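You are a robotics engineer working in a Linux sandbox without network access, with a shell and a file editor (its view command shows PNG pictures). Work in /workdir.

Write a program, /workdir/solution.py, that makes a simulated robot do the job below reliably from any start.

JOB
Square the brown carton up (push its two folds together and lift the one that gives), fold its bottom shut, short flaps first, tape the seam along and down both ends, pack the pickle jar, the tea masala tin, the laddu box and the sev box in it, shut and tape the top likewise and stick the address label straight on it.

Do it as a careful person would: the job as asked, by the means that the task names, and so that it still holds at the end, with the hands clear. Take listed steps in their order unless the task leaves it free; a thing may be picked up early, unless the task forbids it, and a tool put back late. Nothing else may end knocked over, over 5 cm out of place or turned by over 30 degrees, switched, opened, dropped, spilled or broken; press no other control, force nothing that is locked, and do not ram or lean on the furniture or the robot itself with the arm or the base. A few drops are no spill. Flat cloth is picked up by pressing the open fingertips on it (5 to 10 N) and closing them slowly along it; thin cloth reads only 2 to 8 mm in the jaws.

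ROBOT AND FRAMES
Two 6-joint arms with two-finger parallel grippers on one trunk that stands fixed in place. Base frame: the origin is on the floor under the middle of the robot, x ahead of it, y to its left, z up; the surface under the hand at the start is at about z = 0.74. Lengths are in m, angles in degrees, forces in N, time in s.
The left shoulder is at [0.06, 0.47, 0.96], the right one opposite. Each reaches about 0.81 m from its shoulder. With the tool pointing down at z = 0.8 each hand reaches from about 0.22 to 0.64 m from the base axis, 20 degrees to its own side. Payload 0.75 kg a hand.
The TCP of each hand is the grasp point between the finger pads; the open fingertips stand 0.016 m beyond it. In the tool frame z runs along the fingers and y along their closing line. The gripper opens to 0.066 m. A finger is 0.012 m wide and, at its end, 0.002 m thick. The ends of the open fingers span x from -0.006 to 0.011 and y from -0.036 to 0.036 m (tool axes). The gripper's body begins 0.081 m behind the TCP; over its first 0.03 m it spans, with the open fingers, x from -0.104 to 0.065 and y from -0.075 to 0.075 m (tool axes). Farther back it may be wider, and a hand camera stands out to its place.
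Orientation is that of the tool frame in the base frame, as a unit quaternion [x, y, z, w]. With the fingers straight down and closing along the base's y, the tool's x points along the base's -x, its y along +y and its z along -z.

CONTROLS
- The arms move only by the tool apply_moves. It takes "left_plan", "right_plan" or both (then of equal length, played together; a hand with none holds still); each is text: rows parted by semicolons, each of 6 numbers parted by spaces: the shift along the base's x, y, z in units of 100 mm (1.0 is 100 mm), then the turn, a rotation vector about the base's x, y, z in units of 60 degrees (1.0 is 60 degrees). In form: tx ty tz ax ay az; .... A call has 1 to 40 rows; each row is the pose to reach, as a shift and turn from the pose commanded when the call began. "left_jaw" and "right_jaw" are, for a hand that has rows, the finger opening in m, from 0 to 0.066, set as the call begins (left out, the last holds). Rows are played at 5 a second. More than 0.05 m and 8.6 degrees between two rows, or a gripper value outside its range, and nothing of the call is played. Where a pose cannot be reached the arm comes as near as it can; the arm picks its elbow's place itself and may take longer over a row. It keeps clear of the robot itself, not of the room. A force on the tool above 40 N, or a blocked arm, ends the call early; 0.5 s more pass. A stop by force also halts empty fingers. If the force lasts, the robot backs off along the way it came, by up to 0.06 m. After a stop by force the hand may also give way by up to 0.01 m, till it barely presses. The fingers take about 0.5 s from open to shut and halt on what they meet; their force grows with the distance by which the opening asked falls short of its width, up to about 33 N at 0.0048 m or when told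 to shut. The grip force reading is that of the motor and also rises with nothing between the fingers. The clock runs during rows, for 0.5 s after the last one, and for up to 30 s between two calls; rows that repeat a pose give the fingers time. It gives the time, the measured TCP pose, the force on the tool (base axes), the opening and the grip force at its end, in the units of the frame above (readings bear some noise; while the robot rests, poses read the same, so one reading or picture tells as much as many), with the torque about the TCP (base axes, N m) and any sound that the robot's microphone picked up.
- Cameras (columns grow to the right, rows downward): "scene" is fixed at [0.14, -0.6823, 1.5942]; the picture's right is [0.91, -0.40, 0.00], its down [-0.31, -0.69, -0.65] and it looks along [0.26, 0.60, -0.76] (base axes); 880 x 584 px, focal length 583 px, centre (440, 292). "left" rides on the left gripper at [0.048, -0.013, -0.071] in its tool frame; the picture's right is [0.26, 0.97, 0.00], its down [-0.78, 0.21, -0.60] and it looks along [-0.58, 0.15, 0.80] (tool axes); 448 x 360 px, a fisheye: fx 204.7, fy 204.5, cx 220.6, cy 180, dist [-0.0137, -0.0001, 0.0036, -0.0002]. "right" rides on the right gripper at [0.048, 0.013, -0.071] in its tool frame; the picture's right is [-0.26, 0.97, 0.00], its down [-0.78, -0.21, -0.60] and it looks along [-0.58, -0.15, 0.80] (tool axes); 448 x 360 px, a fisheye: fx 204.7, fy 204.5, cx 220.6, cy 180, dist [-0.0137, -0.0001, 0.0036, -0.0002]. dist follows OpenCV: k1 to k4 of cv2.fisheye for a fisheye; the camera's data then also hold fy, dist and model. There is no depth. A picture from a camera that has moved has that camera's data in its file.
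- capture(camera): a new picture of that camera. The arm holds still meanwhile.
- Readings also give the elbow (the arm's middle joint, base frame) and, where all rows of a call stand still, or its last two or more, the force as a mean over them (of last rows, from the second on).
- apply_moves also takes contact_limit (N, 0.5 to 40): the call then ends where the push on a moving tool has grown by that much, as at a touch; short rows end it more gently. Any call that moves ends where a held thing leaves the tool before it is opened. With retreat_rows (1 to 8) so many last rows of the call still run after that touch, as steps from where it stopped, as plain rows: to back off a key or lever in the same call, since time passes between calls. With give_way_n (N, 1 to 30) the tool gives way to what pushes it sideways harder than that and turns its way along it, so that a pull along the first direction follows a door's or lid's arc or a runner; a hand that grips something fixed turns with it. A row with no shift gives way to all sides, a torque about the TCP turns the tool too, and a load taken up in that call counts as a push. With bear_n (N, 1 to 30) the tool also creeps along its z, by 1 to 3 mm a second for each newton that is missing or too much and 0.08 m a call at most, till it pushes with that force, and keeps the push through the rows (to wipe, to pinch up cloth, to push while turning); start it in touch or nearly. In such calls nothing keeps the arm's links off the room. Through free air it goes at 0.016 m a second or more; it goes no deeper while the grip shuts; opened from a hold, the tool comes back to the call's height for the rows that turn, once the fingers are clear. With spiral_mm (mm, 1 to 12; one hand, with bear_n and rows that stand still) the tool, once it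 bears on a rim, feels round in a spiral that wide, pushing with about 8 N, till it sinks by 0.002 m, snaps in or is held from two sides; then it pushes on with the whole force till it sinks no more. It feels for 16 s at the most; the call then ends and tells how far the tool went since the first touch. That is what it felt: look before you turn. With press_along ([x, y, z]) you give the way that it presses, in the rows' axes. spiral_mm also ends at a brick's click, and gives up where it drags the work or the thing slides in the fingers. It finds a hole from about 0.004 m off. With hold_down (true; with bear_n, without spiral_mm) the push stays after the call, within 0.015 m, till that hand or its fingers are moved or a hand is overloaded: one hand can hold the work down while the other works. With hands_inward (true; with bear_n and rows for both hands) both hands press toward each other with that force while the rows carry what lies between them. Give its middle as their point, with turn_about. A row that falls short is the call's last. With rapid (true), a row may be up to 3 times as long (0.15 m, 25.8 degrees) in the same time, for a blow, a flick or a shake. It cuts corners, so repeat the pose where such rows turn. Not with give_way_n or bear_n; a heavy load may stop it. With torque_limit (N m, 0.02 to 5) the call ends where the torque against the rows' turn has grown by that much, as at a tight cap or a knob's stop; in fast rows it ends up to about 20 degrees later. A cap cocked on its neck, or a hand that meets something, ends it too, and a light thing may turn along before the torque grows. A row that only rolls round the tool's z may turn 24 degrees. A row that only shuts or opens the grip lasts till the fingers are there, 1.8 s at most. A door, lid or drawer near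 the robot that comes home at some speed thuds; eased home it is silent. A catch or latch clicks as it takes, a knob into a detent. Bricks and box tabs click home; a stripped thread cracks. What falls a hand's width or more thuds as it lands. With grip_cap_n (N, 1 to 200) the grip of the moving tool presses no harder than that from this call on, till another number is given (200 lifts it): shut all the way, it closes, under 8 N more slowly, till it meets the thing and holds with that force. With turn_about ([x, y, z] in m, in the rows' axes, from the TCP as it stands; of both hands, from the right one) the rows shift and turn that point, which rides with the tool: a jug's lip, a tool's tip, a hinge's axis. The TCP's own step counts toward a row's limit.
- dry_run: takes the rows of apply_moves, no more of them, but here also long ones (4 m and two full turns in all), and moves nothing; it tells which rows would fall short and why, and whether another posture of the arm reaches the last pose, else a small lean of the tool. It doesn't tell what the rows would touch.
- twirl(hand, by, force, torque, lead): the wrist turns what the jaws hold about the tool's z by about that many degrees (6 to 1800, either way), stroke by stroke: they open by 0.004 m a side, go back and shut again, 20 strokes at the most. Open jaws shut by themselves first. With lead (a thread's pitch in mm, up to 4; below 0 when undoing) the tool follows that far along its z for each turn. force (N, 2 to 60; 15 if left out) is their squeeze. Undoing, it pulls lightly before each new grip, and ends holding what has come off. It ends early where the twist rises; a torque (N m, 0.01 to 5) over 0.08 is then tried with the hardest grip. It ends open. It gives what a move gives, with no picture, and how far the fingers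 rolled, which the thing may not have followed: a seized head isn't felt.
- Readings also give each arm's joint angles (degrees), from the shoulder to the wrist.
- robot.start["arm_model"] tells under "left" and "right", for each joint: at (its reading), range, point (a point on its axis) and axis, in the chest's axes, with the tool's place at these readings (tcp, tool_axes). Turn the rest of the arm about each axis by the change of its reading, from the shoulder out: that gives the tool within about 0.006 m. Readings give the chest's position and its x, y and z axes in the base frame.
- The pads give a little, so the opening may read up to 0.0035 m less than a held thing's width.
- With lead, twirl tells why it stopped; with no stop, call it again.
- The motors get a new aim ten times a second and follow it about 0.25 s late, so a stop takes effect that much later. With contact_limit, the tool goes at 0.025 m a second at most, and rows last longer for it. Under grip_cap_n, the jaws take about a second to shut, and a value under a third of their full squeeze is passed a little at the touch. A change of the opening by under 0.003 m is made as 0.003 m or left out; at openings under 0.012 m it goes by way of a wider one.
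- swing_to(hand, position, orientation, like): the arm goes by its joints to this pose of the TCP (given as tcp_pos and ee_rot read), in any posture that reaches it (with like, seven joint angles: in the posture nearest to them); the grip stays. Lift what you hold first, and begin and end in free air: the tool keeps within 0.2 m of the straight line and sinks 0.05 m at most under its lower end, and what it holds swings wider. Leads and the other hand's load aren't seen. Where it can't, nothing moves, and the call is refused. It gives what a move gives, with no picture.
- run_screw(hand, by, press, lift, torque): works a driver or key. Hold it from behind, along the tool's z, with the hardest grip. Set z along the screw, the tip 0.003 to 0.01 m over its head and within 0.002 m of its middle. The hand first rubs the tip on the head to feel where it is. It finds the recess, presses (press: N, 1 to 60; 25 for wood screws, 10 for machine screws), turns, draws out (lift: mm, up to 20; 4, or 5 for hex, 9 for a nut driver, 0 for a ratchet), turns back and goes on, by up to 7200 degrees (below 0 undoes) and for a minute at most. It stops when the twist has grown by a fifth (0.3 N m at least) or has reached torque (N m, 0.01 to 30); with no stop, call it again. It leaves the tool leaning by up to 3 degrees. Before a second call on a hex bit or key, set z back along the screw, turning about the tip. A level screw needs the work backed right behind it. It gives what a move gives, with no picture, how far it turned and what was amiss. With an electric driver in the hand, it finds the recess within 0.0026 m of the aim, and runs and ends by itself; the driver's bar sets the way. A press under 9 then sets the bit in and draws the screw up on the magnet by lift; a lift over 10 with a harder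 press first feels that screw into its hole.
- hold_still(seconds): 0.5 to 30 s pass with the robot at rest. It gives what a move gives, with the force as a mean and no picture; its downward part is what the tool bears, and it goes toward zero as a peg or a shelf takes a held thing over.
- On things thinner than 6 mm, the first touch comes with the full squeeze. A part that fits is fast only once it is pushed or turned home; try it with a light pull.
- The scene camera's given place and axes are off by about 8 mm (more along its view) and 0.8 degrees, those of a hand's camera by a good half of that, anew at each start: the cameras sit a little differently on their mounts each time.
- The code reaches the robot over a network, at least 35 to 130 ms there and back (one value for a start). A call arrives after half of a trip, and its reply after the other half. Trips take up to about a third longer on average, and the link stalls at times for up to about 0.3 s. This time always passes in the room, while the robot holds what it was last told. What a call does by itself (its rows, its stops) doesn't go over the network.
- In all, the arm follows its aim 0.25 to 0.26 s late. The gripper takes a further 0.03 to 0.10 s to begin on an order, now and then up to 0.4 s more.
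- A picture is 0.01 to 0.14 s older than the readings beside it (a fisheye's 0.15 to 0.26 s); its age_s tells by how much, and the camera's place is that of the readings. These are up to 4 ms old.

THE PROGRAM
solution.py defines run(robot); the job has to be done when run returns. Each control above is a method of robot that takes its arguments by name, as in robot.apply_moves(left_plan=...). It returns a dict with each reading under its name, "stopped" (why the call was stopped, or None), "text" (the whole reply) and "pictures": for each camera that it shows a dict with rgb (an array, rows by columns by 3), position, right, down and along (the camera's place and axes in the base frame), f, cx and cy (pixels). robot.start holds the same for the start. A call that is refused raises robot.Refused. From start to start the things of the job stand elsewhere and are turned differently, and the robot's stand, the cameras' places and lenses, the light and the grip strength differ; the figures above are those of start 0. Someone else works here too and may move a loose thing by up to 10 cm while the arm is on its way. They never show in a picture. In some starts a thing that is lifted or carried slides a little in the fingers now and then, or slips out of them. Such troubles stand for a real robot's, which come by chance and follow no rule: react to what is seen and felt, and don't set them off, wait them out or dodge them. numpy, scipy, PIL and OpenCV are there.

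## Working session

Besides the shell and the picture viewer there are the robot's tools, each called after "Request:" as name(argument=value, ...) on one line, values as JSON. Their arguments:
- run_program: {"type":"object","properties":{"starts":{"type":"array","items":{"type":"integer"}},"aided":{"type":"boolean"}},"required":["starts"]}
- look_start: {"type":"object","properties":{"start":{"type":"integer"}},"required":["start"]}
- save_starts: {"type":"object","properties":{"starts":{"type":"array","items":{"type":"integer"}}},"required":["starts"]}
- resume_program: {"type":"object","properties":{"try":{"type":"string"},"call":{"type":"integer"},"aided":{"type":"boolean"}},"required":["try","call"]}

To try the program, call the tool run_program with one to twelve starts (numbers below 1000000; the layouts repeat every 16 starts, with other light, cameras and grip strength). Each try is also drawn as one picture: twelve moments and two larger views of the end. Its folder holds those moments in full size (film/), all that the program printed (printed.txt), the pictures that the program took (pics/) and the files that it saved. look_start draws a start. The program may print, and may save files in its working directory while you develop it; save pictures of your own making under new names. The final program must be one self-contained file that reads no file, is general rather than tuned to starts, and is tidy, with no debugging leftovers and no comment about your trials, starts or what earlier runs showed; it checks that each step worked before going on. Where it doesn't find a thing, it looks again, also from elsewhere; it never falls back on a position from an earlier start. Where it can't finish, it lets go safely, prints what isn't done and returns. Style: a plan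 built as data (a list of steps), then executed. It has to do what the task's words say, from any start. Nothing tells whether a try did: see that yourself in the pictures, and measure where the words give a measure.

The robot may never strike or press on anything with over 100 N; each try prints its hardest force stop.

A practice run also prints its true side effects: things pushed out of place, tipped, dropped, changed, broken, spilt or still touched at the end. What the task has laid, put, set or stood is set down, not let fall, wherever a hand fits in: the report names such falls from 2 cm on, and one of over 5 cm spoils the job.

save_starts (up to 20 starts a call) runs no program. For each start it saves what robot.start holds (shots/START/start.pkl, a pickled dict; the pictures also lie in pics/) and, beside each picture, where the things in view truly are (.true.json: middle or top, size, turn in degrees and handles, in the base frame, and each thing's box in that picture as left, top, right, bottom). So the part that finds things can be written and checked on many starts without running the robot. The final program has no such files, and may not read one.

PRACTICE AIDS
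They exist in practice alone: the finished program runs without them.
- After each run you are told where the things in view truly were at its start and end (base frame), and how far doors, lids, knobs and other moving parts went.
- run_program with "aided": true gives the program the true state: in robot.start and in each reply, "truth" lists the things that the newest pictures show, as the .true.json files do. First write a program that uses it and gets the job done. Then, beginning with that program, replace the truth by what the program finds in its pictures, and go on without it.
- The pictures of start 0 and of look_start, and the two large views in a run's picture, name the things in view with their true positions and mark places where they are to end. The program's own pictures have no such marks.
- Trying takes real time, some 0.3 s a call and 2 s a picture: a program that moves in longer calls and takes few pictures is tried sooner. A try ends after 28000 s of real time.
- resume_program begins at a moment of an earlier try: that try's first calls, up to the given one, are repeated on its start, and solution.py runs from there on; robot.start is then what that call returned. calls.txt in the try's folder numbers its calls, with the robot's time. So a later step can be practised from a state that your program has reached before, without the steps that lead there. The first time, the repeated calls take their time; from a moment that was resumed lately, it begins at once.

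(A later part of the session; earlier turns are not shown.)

Request:
resume_program(try="006_start8", call=32, aided=true)

```text
start 8: the program ran to its end; ended at 98 s after 36 calls; force stops 1, the hardest at 45 N; side effects: none; picture: runs/007_start8/film.png
truly, at the start (base frame, m): brown carton middle [0.424, 0.09, 0.742], turned -90.0 degrees; pickle jar middle [0.429, 0.327, 0.78], turned 140.0 degrees; brown carton inside top [0.382, 0.09, 0.813], turned -90.0 degrees; tea masala tin middle [0.365, 0.398, 0.779], turned 126.0 degrees; laddu box middle [0.506, 0.395, 0.764], turned 135.0 degrees; sev box middle [0.442, 0.467, 0.766], turned 135.0 degrees; address label middle [0.393, -0.395, 0.815], turned -90.0 degrees; brown carton back bottom flap middle [0.341, -0.05, 0.751], turned to 0.0 degrees (shut 90.0, open 0.0); brown carton back wall middle [0.425, -0.05, 0.751], turned to 178.0 degrees (shut 90.0, open 0.0); brown carton front bottom flap middle [0.341, 0.09, 0.742], turned to 0.0 degrees (shut 90.0, open 0.0); brown carton left bottom flap middle [0.345, 0.125, 0.748], turned to 0.0 degrees (shut 90.0, open 0.0); brown carton left wall middle [0.424, 0.125, 0.748], turned to 2.0 degrees (shut 90.0, open 0.0); brown carton back top flap middle [0.508, -0.05, 0.751], turned to 0.0 degrees (shut 90.0, open 0.0); brown carton front top flap middle [0.508, 0.09, 0.742], turned to 0.0 degrees (shut 90.0, open 0.0); brown carton left top flap middle [0.504, 0.125, 0.748], turned to 0.0 degrees (shut 90.0, open 0.0); yellow tray middle [0.438, 0.399, 0.746], turned 132.0 degrees
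truly, at the end (base frame, m): brown carton middle [0.423, 0.094, 0.742], turned -89.0 degrees; pickle jar middle [0.433, 0.329, 0.78], turned 140.0 degrees; brown carton inside top [0.381, 0.094, 0.813], turned -89.0 degrees; tea masala tin middle [0.365, 0.398, 0.779], turned 126.0 degrees; laddu box middle [0.506, 0.395, 0.764], turned 135.0 degrees; sev box middle [0.442, 0.467, 0.766], turned 135.0 degrees; address label middle [0.393, -0.395, 0.815], turned -90.0 degrees; brown carton left wall middle [0.423, 0.129, 0.748], turned to 2.0 degrees (shut 90.0, open 0.0); brown carton right wall middle [0.426, -0.081, 0.744], turned to 2.0 degrees (shut 90.0, open 0.0); brown carton left top flap middle [0.503, 0.13, 0.748], turned to 0.0 degrees (shut 90.0, open 0.0); brown carton back wall middle [0.425, -0.046, 0.751], turned to 178.0 degrees (shut 90.0, open 0.0); brown carton left bottom flap middle [0.343, 0.128, 0.748], turned to 0.0 degrees (shut 90.0, open 0.0); brown carton right bottom flap middle [0.346, -0.082, 0.744], turned to -0.0 degrees (shut 90.0, open 0.0); brown carton right top flap middle [0.505, -0.08, 0.744], turned to -0.0 degrees (shut 90.0, open 0.0); brown carton front top flap middle [0.507, 0.095, 0.742], turned to 0.0 degrees (shut 90.0, open 0.0); brown carton back bottom flap middle [0.341, -0.047, 0.751], turned to 0.0 degrees (shut 90.0, open 0.0)
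truly, parts that move: brown carton back bottom flap turns from 90 (shut) to 0 (open) degrees: 0 at the start, 0 to 0 on the way, 0 at the end; brown carton back wall turns from 90 (shut) to 0 (open) degrees: 178 at the start, 178 to 178 on the way, 178 at the end; brown carton front bottom flap turns from 90 (shut) to 0 (open) degrees: 0 at the start, 0 to 0 on the way, 0 at the end; brown carton left bottom flap turns from 90 (shut) to 0 (open) degrees: 0 at the start, 0 to 0 on the way, 0 at the end; brown carton left wall turns from 90 (shut) to 0 (open) degrees: 2 at the start, 2 to 2 on the way, 2 at the end; brown carton back top flap turns from 90 (shut) to 0 (open) degrees: 0 at the start, 0 to 0 on the way, 0 at the end; brown carton front top flap turns from 90 (shut) to 0 (open) degrees: 0 at the start, 0 to 0 on the way, 0 at the end; brown carton left top flap turns from 90 (shut) to 0 (open) degrees: 0 at the start, 0 to 0 on the way, 0 at the end
```

```bash
cd /workdir; cat $(ls -d runs/* | tail -1)/log.txt | grep -v '^R ' | cut -c1-200 | head -60; python3 dev/show.py -c 6 -s 0.72 -crop 230,60,630,380
```

```text
[0.4105 0.0853 1.0482] (array([ 33.7055,  13.3437,  88.0224,  48.3342,  57.3029, -75.7336]), np.float64(0.13101997456262748))
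   mv 33 ('l', [-1, 3, -5, 1, 0, 0], [-3, 3, -1]) ('r', [3, -5, -7, -1, 0, 0], [-4, -5, 1])
   mv 34 ('r', [0, -1, -2, -1, 0, 0], [0, -1, -2])
   mv 36 ('r', [-4, 2, 3, 1, 2, 0], [0, 0, -2])
   mv 38 ('r', [3, 0, 4, 0, 0, 0], [2, 2, 0])
   mv 40 ('l', [-5, 1, 7, 1, 0, -1], [3, 0, 1]) ('r', [0, 1, 0, 0, 0, 0], [2, 3, 0])
(array([  21.3892,   35.9635,  109.8468,   61.5603,   37.5014, -120.5178]), np.float64(0.2108307748434231)) (array([ 30.8147,  35.9827, 102.8324,  34.6009,  34.3693, -86.5507]), np.float64(0.183472240
   mv 41 ('l', [2, -2, -6, -1, 1, 0], [-2, 1, 2]) ('r', [-1, -1, -5, 0, 1, 0], [4, 2, -2])
   mv 42 ('l', [-2, 2, -2, 0, 0, 0], [4, -1, -2]) ('r', [0, -1, 0, 0, 0, 0], [4, 2, -2])
   mv 43 ('l', [2, -1, 3, 0, 0, 0], [0, 0, -2])
   mv 44 ('l', [0, -1, 3, 0, 0, 0], [0, -1, 0])
   mv 45 ('l', [0, 2, 6, 0, 0, 0], [-15, 9, 21]) ('r', [-2, 6, 7, 1, -1, 2], [-5, 0, 11])
== state saved at call 45  t 76.1
  [49] stopped: stopped in row 5 (left hand): the force on the tool passed its limit at 45 N (the readings are from after the stop); the commanded pose is now the measured one
   truth C inside:[0.381, 0.094, 0.813]/-89.0/; C left wall:2.0; C back wall:178.0; C right wall:2.0
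   mv 52 ('l', [6, 6, 6, 0, -1, 0], [-8, 15, 16]) ('r', [0, -6, -1, 0, 0, 0], [1, 1, -2])
   truth C inside:[0.381, 0.094, 0.813]/-89.0/; C left wall:2.0; C back wall:178.0; C right wall:2.0
   mv 55 ('l', [6, 6, 6, 0, -1, 0], [-8, 13, 16]) ('r', [3, -1, 1, 0, -1, 0], [0, 1, -2])
   truth C inside:[0.381, 0.094, 0.813]/-89.0/; C left wall:2.0; C back wall:178.0; C right wall:2.0
   mv 58 ('l', [6, 5, 6, 0, -1, 0], [-8, 14, 17]) ('r', [4, -2, -1, 0, -1, 0], [-3, -3, 2])
   truth C inside:[0.381, 0.094, 0.813]/-89.0/; C left wall:2.0; C back wall:178.0; C right wall:2.0
   mv 61 ('l', [6, 5, 6, 0, -1, 0], [-8, 15, 18]) ('r', [2, -3, -3, 0, -1, -1], [-4, -3, 2])
   truth C inside:[0.381, 0.094, 0.813]/-89.0/; C left wall:2.0; C back wall:178.0; C right wall:2.0
   mv 64 ('r', [2, -4, -1, 0, 0, -1], [3, 4, -2])
   truth C inside:[0.381, 0.094, 0.813]/-89.0/; C left wall:2.0; C back wall:178.0; C right wall:2.0
   truth C inside:[0.381, 0.094, 0.813]/-89.0/; C left wall:2.0; C back wall:178.0; C right wall:2.0
/workdir/runs/007_start8 19
```

View /workdir/tmp/a.png

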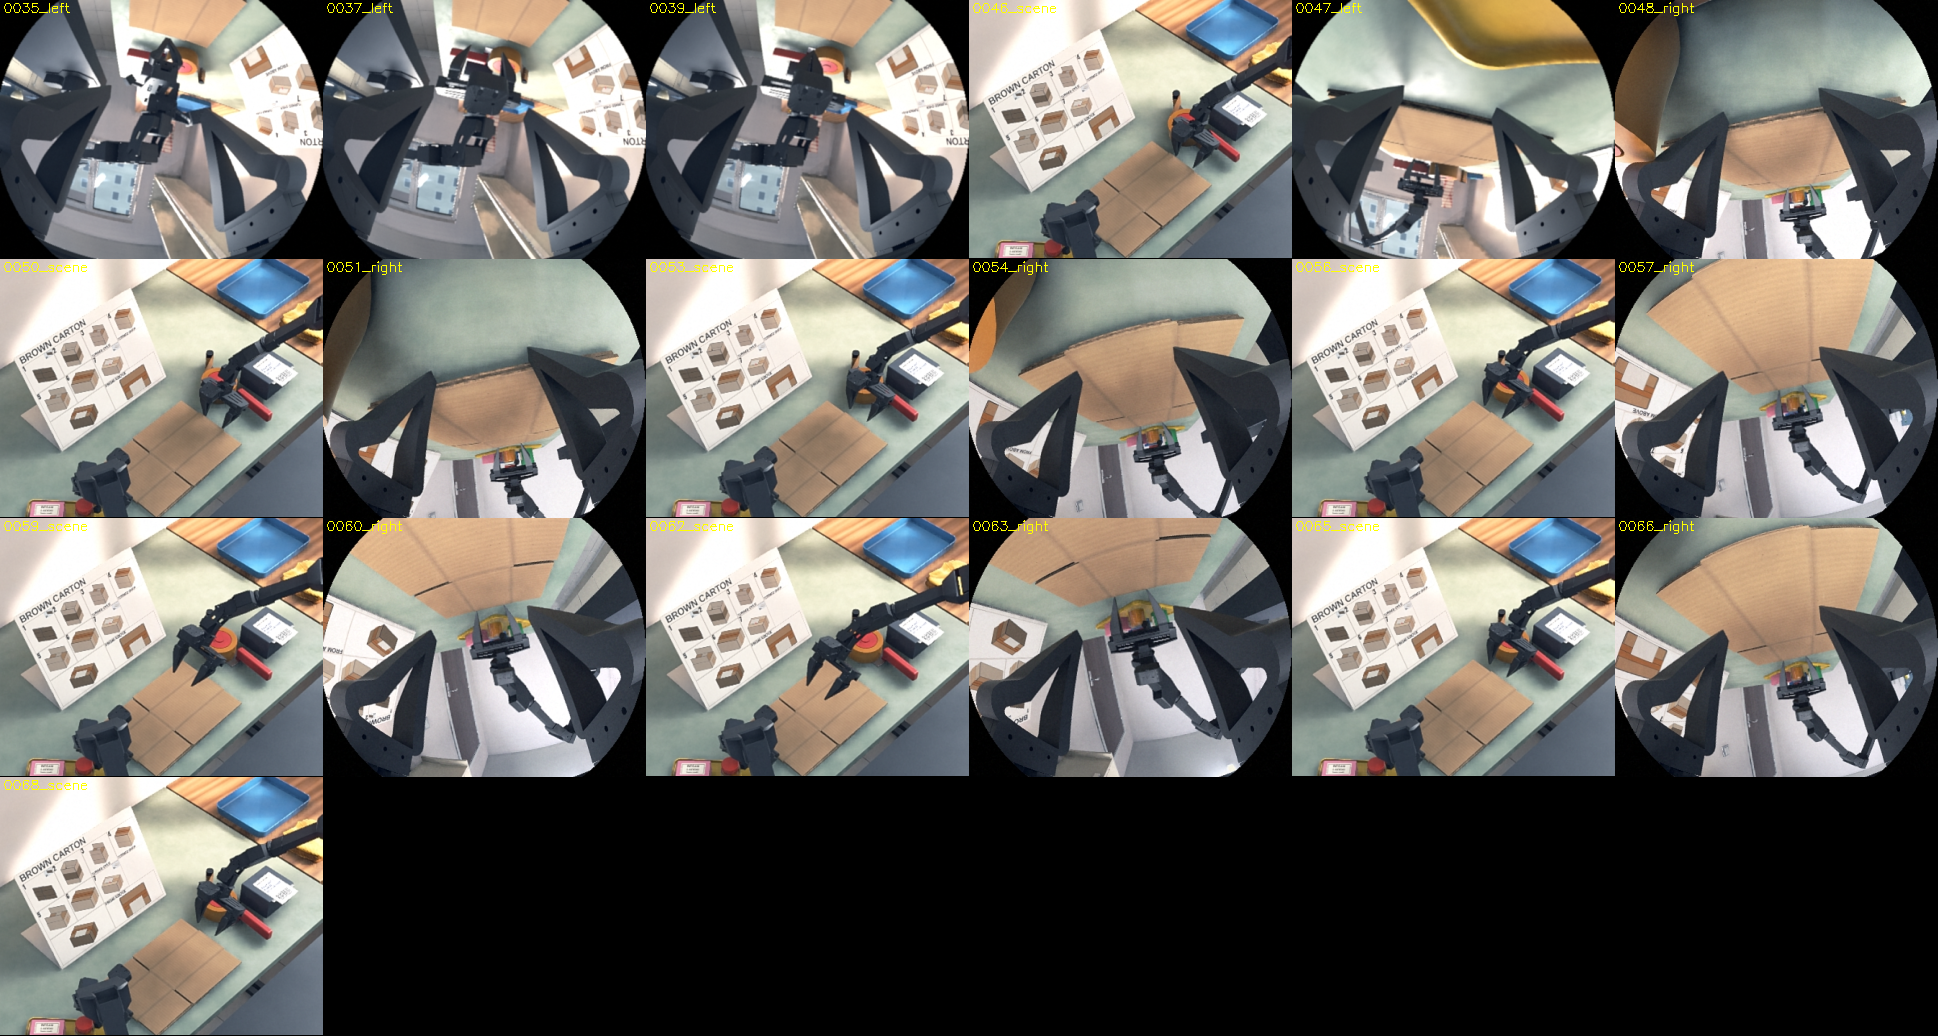

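```bash
cd /workdir; ls; ls src dev runs; wc -l src/*.py dev/*.py
```

```text
dev
pics
runs
shots
solution.py
src
start0
tmp
dev:
calfit.py
calfit2.py
calfit3.py
calfit4.py
e_1.py
e_2.py
e_cal.py
e_ctl.py
fric.py
fric2.py
fric3.py
harness.py
mk.py
show.py
util.py

runs:
002_start0
004_start3
004_start8
005_start8
006_start8
007_start8

src:
a_base.py
b_arm.py
c_rig.py
d_edges.py
e_flat.py
  133 src/a_base.py
   79 src/b_arm.py
  142 src/c_rig.py
   56 src/d_edges.py
  154 src/e_flat.py
   57 dev/calfit.py
   55 dev/calfit2.py
   49 dev/calfit3.py
   27 dev/calfit4.py
   26 dev/e_1.py
   36 dev/e_2.py
   31 dev/e_cal.py
   24 dev/e_ctl.py
   28 dev/fric.py
   16 dev/fric2.py
   29 dev/fric3.py
  122 dev/harness.py
    8 dev/mk.py
   19 dev/show.py
   46 dev/util.py
 1137 total
```

```bash
cd /workdir; cat src/a_base.py src/b_arm.py src/c_rig.py
```

```text
"""Squares up a flat carton, tapes its bottom, packs it, tapes its top and labels it."""
import cv2
import numpy as np
from scipy import ndimage
from scipy.optimize import least_squares
from scipy.spatial.transform import Rotation

TABLE = 0.74
X, Y, Z = np.eye(3)
HANDS = ("left", "right")


class Failure(Exception):
    """A step did not work and could not be put right."""


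# ---------------------------------------------------------------- geometry

def vec(*values):
    return np.array(values, float)


def unit(v):
    return np.asarray(v, float) / np.linalg.norm(v)


def rotation(vector):
    return cv2.Rodrigues(np.array(vector, float))[0]


def turn(axis, degrees):
    return rotation(unit(axis) * np.radians(degrees))


def rotvec(matrix):
    return Rotation.from_matrix(matrix).as_rotvec()


def wrap(degrees, period=360.0):
    return (degrees + period / 2) % period - period / 2


def heading(v):
    return np.degrees(np.arctan2(v[1], v[0]))


class Pose:
    """A rigid frame: origin p and axes R (columns)."""

    def __init__(self, p=(0, 0, 0), R=None):
        self.p = np.array(p, float)
        self.R = np.eye(3) if R is None else np.array(R, float)

    def __matmul__(self, other):
        if isinstance(other, Pose):
            return Pose(self.p + self.R @ other.p, self.R @ other.R)
        return np.asarray(other, float) @ self.R.T + self.p

    def inv(self):
        return Pose(-self.R.T @ self.p, self.R.T)

    def shifted(self, by):
        return Pose(self.p + by, self.R)

    def ahead(self, distance):
        return Pose(self.p + distance * self.R[:, 2], self.R)

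    def turned(self, axis, degrees, about=None):
        about = self.p if about is None else about
        R = turn(axis, degrees)
        return Pose(about + R @ (self.p - about), R @ self.R)

    def nudged(self, six):
        return Pose(self.p + six[:3], rotation(six[3:6]) @ self.R)

    def to(self, other):
        return np.r_[other.p - self.p, rotvec(other.R @ self.R.T)]

    def gap(self, other):
        six = self.to(other)
        return np.linalg.norm(six[:3]), np.degrees(np.linalg.norm(six[3:]))


def flat_pose(x, y, yaw, z=TABLE):
    return Pose((x, y, z), turn(Z, yaw))


def tool(point, along, closing):
    """The tool frame at a point, its fingers along one direction and closing along another."""
    z = unit(along)
    y = unit(closing - np.dot(closing, z) * z)
    return Pose(point, np.column_stack([np.cross(y, z), y, z]))


# ---------------------------------------------------------------- cameras

class View:
    """A picture with its lens and the pose of its camera."""

    def __init__(self, picture):
        self.rgb = np.asarray(picture["rgb"])
        axes = np.column_stack([picture["right"], picture["down"], picture["along"]])
        self.pose = Pose(picture["position"], Rotation.from_matrix(axes).as_matrix())
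        self.focal = vec(picture["f"], picture.get("fy", picture["f"]))
        self.centre = vec(picture["cx"], picture["cy"]) - 0.5
        self.dist = np.asarray(picture["dist"]) if picture.get("model") == "fisheye" else None

    def _bend(self, angle):
        return angle * (1 + sum(k * angle ** (2 * i + 2) for i, k in enumerate(self.dist)))

    def project(self, points, pose=None):
        q = (pose or self.pose).inv() @ points
        if self.dist is None:
            return q[..., :2] / np.maximum(q[..., 2:], 1e-3) * self.focal + self.centre
        r = np.maximum(np.linalg.norm(q[..., :2], axis=-1, keepdims=True), 1e-9)
        angle = np.minimum(np.arctan2(r, q[..., 2:]), 1.7)
        return q[..., :2] / r * self._bend(angle) * self.focal + self.centre

    def rays(self, pixels):
        m = (np.asarray(pixels, float) - self.centre) / self.focal
        if self.dist is None:
            d = np.concatenate([m, np.ones_like(m[..., :1])], -1)
        else:
            r = np.maximum(np.linalg.norm(m, axis=-1, keepdims=True), 1e-9)
            angle = r.copy()
            for _ in range(5):
                angle += r - self._bend(angle)
            d = np.concatenate([m / r * np.sin(angle), np.cos(angle)], -1)
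        return (d / np.linalg.norm(d, axis=-1, keepdims=True)) @ self.pose.R.T

    def on_level(self, pixels, z):
        d = self.rays(pixels)
        return self.pose.p + d * (z - self.pose.p[2]) / np.minimum(d[..., 2:], -1e-3)


# ---------------------------------------------------------------- arms

UPPER_ARM, FOREARM, HAND_LENGTH = vec(0.05955, 0, 0.3), 0.3, 0.1997
JOINT_RANGE = np.array([[-175, 175], [-104, 70], [2, 178], [-175, 175], [-105, 126], [-175, 175]], float)
TOOL_AXES = np.column_stack([-Z, Y, X])
SIDE = {"left": 1.0, "right": -1.0}
HAND_CORNERS = np.array([(x, y, z) for x in (-0.104, 0.065) for y in (-0.075, 0.075) for z in (-0.081, -0.16)]
                        + [(0, -0.036, 0.016), (0, 0.036, 0.016)])


def shoulder(hand):
    return vec(0.06, 0.47 * SIDE[hand], 0.96)


def chain(hand, q):
    """The points and axes of the six joints, and the tool's pose, at joint angles q."""
    s = -SIDE[hand]
    R = turn(Z, s * q[0])
    axes = [s * Z, R[:, 1], R[:, 1]]
    R = R @ turn(Y, q[1])
    elbow = shoulder(hand) + R @ UPPER_ARM
    R = R @ turn(Y, q[2] - 90)
    wrist = elbow + FOREARM * R[:, 0]
    axes.append(s * R[:, 0])
    R = R @ turn(X, s * q[3])
    axes.append(R[:, 1])
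    R = R @ turn(Y, q[4]) @ turn(X, s * q[5])
    axes.append(s * R[:, 0])
    points = np.array([shoulder(hand)] * 2 + [elbow] + [wrist] * 3)
    return points, np.array(axes), Pose(wrist + HAND_LENGTH * R[:, 0], R @ TOOL_AXES)


def joints_for(hand, pose, near=None):
    """Joint angles for a tool pose, in the posture nearest to the given one, and the reach to spare."""
    s = -SIDE[hand]
    d = pose.p - HAND_LENGTH * pose.R[:, 2] - shoulder(hand)
    upper = np.linalg.norm(UPPER_ARM)
    spare = upper + FOREARM - np.linalg.norm(d)
    span = min(np.linalg.norm(d), upper + FOREARM - 1e-6)
    lean = np.degrees(np.arctan2(UPPER_ARM[0], UPPER_ARM[2]))
    rise = np.degrees(np.arctan2(d[2], np.hypot(d[0], d[1])))
    at_shoulder = np.degrees(np.arccos((upper ** 2 + span ** 2 - FOREARM ** 2) / (2 * upper * span)))
    at_elbow = np.degrees(np.arccos((upper ** 2 + FOREARM ** 2 - span ** 2) / (2 * upper * FOREARM)))
    arm = [s * heading(d), 90 - rise - at_shoulder - lean, 180 - at_elbow + lean]
    W = (turn(Z, heading(d)) @ turn(Y, arm[1] + arm[2] - 90)).T @ pose.R @ TOOL_AXES.T
    roll, twist = np.degrees(np.arctan2(W[1, 0], -W[2, 0])), np.degrees(np.arctan2(W[0, 1], W[0, 2]))
    bend = np.degrees(np.arccos(np.clip(W[0, 0], -1, 1)))
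    options = [vec(*arm, s * roll, bend, s * twist), vec(*arm, s * wrap(roll + 180), -bend, s * wrap(twist + 180))]
    if near is None:
        return options[0], spare
    return min(options, key=lambda q: np.abs(q - near).sum()), spare


def jacobian(hand, q, point=None):
    """How a point of the tool shifts and turns per degree of each joint."""
    points, axes, pose = chain(hand, q)
    return np.radians(np.c_[np.cross(axes, (pose.p if point is None else point) - points), axes].T)


class ArmErrors:
    """What lies between an arm's readings and the truth: the joints' zeros and the camera's seat."""

    SPREAD = np.r_[1.5, 0.4, 0.6, 3.0, 3.0, 4.0, [0.004] * 3, [0.008] * 3]

    def __init__(self, hand, values=None):
        self.hand = hand
        self.values = np.zeros(12) if values is None else values

    def true_pose(self, read, q):
        return chain(self.hand, q + self.values[:6])[2] @ chain(self.hand, q)[2].inv() @ read

    def read_pose(self, pose, q):
        return chain(self.hand, q - self.values[:6])[2] @ chain(self.hand, q)[2].inv() @ pose

    def true_camera(self, read, q):
        nominal = chain(self.hand, q)[2]
        return chain(self.hand, q + self.values[:6])[2] @ (nominal.inv() @ read).nudged(self.values[6:])


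def friction_band(q):
    """How far each joint's order must lead its angle, in degrees, to move it backward and forward."""
    lever = (np.linalg.norm(UPPER_ARM) * np.sin(np.radians(q[1] + 11.2)) + FOREARM * np.sin(np.radians(q[1] + q[2]))) / 0.55
    half = vec(0.25, 0.4 + 1.0 * lever, 0.55, 0.22, 0.3, 0.2)
    middle = vec(0, -0.6 * lever, 0, 0, 0, 0)
    return middle - half, middle + half


class Rig:
    """Moves the two arms along paths given in true coordinates, and takes pictures."""

    def __init__(self, robot):
        self.robot = robot
        self.state = robot.start
        self.errors = {hand: ArmErrors(hand) for hand in HANDS}
        self.aim, self.wish, self.lead = {}, {}, {hand: np.zeros(6) for hand in HANDS}
        for hand in HANDS:
            self.sync(hand)

    def read(self, hand):
        return Pose(self.state[hand + "_tcp_pos"], Rotation.from_quat(self.state[hand + "_ee_rot"]).as_matrix())

    def joints(self, hand):
        return np.delete(np.array(self.state[hand + "_joint angles"], float), 2)

    def width(self, hand):
        return self.state[hand + "_width"]

    def force(self, hand):
        return np.array(self.state[hand + "_ft_force"], float)

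    def pose(self, hand):
        """Where the tool truly is."""
        return self.errors[hand].true_pose(self.read(hand), self.joints(hand))

    def goal(self, hand):
        """Where the tool was last told to be."""
        return chain(hand, self.wish[hand] + self.errors[hand].values[:6])[2]

    def sync(self, hand):
        """Takes the arm's present place as the one it was told, so that the next move makes up for the rest."""
        self.wish[hand] = joints_for(hand, self.read(hand), self.joints(hand))[0]
        self.aim[hand] = chain(hand, self.wish[hand] + self.lead[hand])[2]

    def move(self, left=None, right=None, speed=0.12, spin=35.0, jaws=None, rest=0, by_joints=False, free=True,
             **options):
        """Takes the hands through waypoints in step with each other. Returns why it stopped early, if it did.

        free names the hands that end in free air (True: all that move)."""
        ways = {hand: [way] if isinstance(way, Pose) else list(way)
                for hand, way in zip(HANDS, (left, right)) if way is not None}
        free = list(ways) if free is True else free or ()
        for hand in jaws or ():
            ways.setdefault(hand, [self.goal(hand)])
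        count = max(len(way) for way in ways.values())
        ways = {hand: [self.goal(hand)] + way + [way[-1]] * (count - len(way)) for hand, way in ways.items()}
        rows = self._orders(self._paced(ways, min(speed / 5, 0.04), min(spin / 5, 7.0), by_joints))
        rows += [rows[-1]] * rest
        options.update({hand + "_jaw": float(np.clip(width, 0, 0.066)) for hand, width in (jaws or {}).items()})
        size = int(np.ceil(len(rows) / np.ceil(len(rows) / 40)))
        for first in range(0, len(rows), size):
            stopped = self._play(rows[first:first + size], options)
            if stopped:
                return stopped
        LOG('   mv', self.robot.n, *[(h[0], (self.goal(h).to(self.pose(h)) * np.repeat([1000, 57.3], 3)).round(0).astype(int).tolist(), self.force(h).round(0).astype(int).tolist()) for h in ways])
        for hand in free:
            self.sync(hand)
        return None

    def settle(self, left=None, right=None, within=0.002, tries=3, **options):
        """Moves to poses in free air and corrects till the hands are there."""
        targets = {hand: pose for hand, pose in zip(HANDS, (left, right)) if pose is not None}
        stopped = self.move(**targets, rest=1, **options)
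        for _ in range(tries):
            off = {hand: pose for hand, pose in targets.items()
                   if (np.array(self.pose(hand).gap(pose)) > (within, 600 * within)).any()}
            if stopped or not off:
                break
            stopped = self.move(**off, speed=0.04, rest=1)
        return stopped

    def _paced(self, ways, stride, swing, by_joints):
        """True joint angles at even paces along the ways."""
        dense = {hand: [way[0]] for hand, way in ways.items()}
        for hand, way in ways.items():
            q = self.wish[hand] + self.errors[hand].values[:6]
            for b in way[1:]:
                start, q = q, joints_for(hand, b, q)[0]
                parts = np.linspace(0, 1, 25)[1:] if by_joints else [1.0]
                dense[hand] += [chain(hand, start + t * (q - start))[2] if t < 1 else b for t in parts]
        costs = np.max([[max(a.gap(b)[0] / stride, a.gap(b)[1] / swing, 1e-6) for a, b in zip(way, way[1:])]
                        for way in dense.values()], axis=0)
        clock = np.r_[0, np.cumsum(costs)]
        ticks = np.linspace(0, clock[-1], int(np.ceil(clock[-1])) + 1)[1:]
        paces = {hand: [self.wish[hand] + self.errors[hand].values[:6]] for hand in ways}
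        for place in np.interp(ticks, clock, np.arange(len(clock))):
            for hand, way in dense.items():
                i = min(int(place), len(way) - 2)
                pose = way[i].nudged((place - i) * way[i].to(way[i + 1]))
                q, spare = joints_for(hand, pose, paces[hand][-1])
                if (spare < 0.004 or (q < JOINT_RANGE[:, 0] + 3).any() or (q > JOINT_RANGE[:, 1] - 3).any()
                        or np.abs(q - paces[hand][-1]).max() > 45):
                    raise Failure(f"the {hand} arm can't follow its path {q.round(0)} {spare:.3f}")
                paces[hand].append(q)
        return paces

    def _orders(self, paces):
        """Rows of (pose to order, angles wished, lead), with each joint led by what its friction takes."""
        rows = [{hand: (self.aim[hand], self.wish[hand], self.lead[hand]) for hand in paces}]
        for k in range(1, len(next(iter(paces.values())))):
            row = {}
            for hand, angles in paces.items():
                wish = angles[k] - self.errors[hand].values[:6]
                lead = np.clip(rows[-1][hand][2] + 4 * (angles[k] - angles[k - 1]), *friction_band(wish))
                row[hand] = (chain(hand, wish + lead)[2], wish, lead)
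            last = rows[-1]
            parts = int(np.max([np.array(last[hand][0].gap(row[hand][0])) / (0.048, 8.3) for hand in row])) + 1
            rows += [{hand: (last[hand][0].nudged(t * last[hand][0].to(row[hand][0])), *row[hand][1:]) for hand in row}
                     for t in np.arange(1, parts + 1) / parts]
        return rows[1:]

    def _play(self, rows, options):
        scale = np.repeat([10.0, 3 / np.pi], 3)
        plans = {hand + "_plan": ";".join(" ".join(f"{v:.5f}" for v in self.aim[hand].to(row[hand][0]) * scale)
                                          for row in rows) for hand in rows[0]}
        self.state = self.robot.apply_moves(**plans, **options)
        stopped = self.state["stopped"]
        for hand, last in rows[-1].items():
            self.aim[hand], self.wish[hand], self.lead[hand] = last
            if stopped:
                self.lead[hand] = np.zeros(6)
                self.sync(hand)
        return stopped

    def view(self, camera):
        view = View(self.robot.capture(camera=camera)["pictures"][camera])
        if camera in HANDS:
            view.read, view.joints = view.pose, self.joints(camera)
            view.pose = self.errors[camera].true_camera(view.read, view.joints)
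        return view
```

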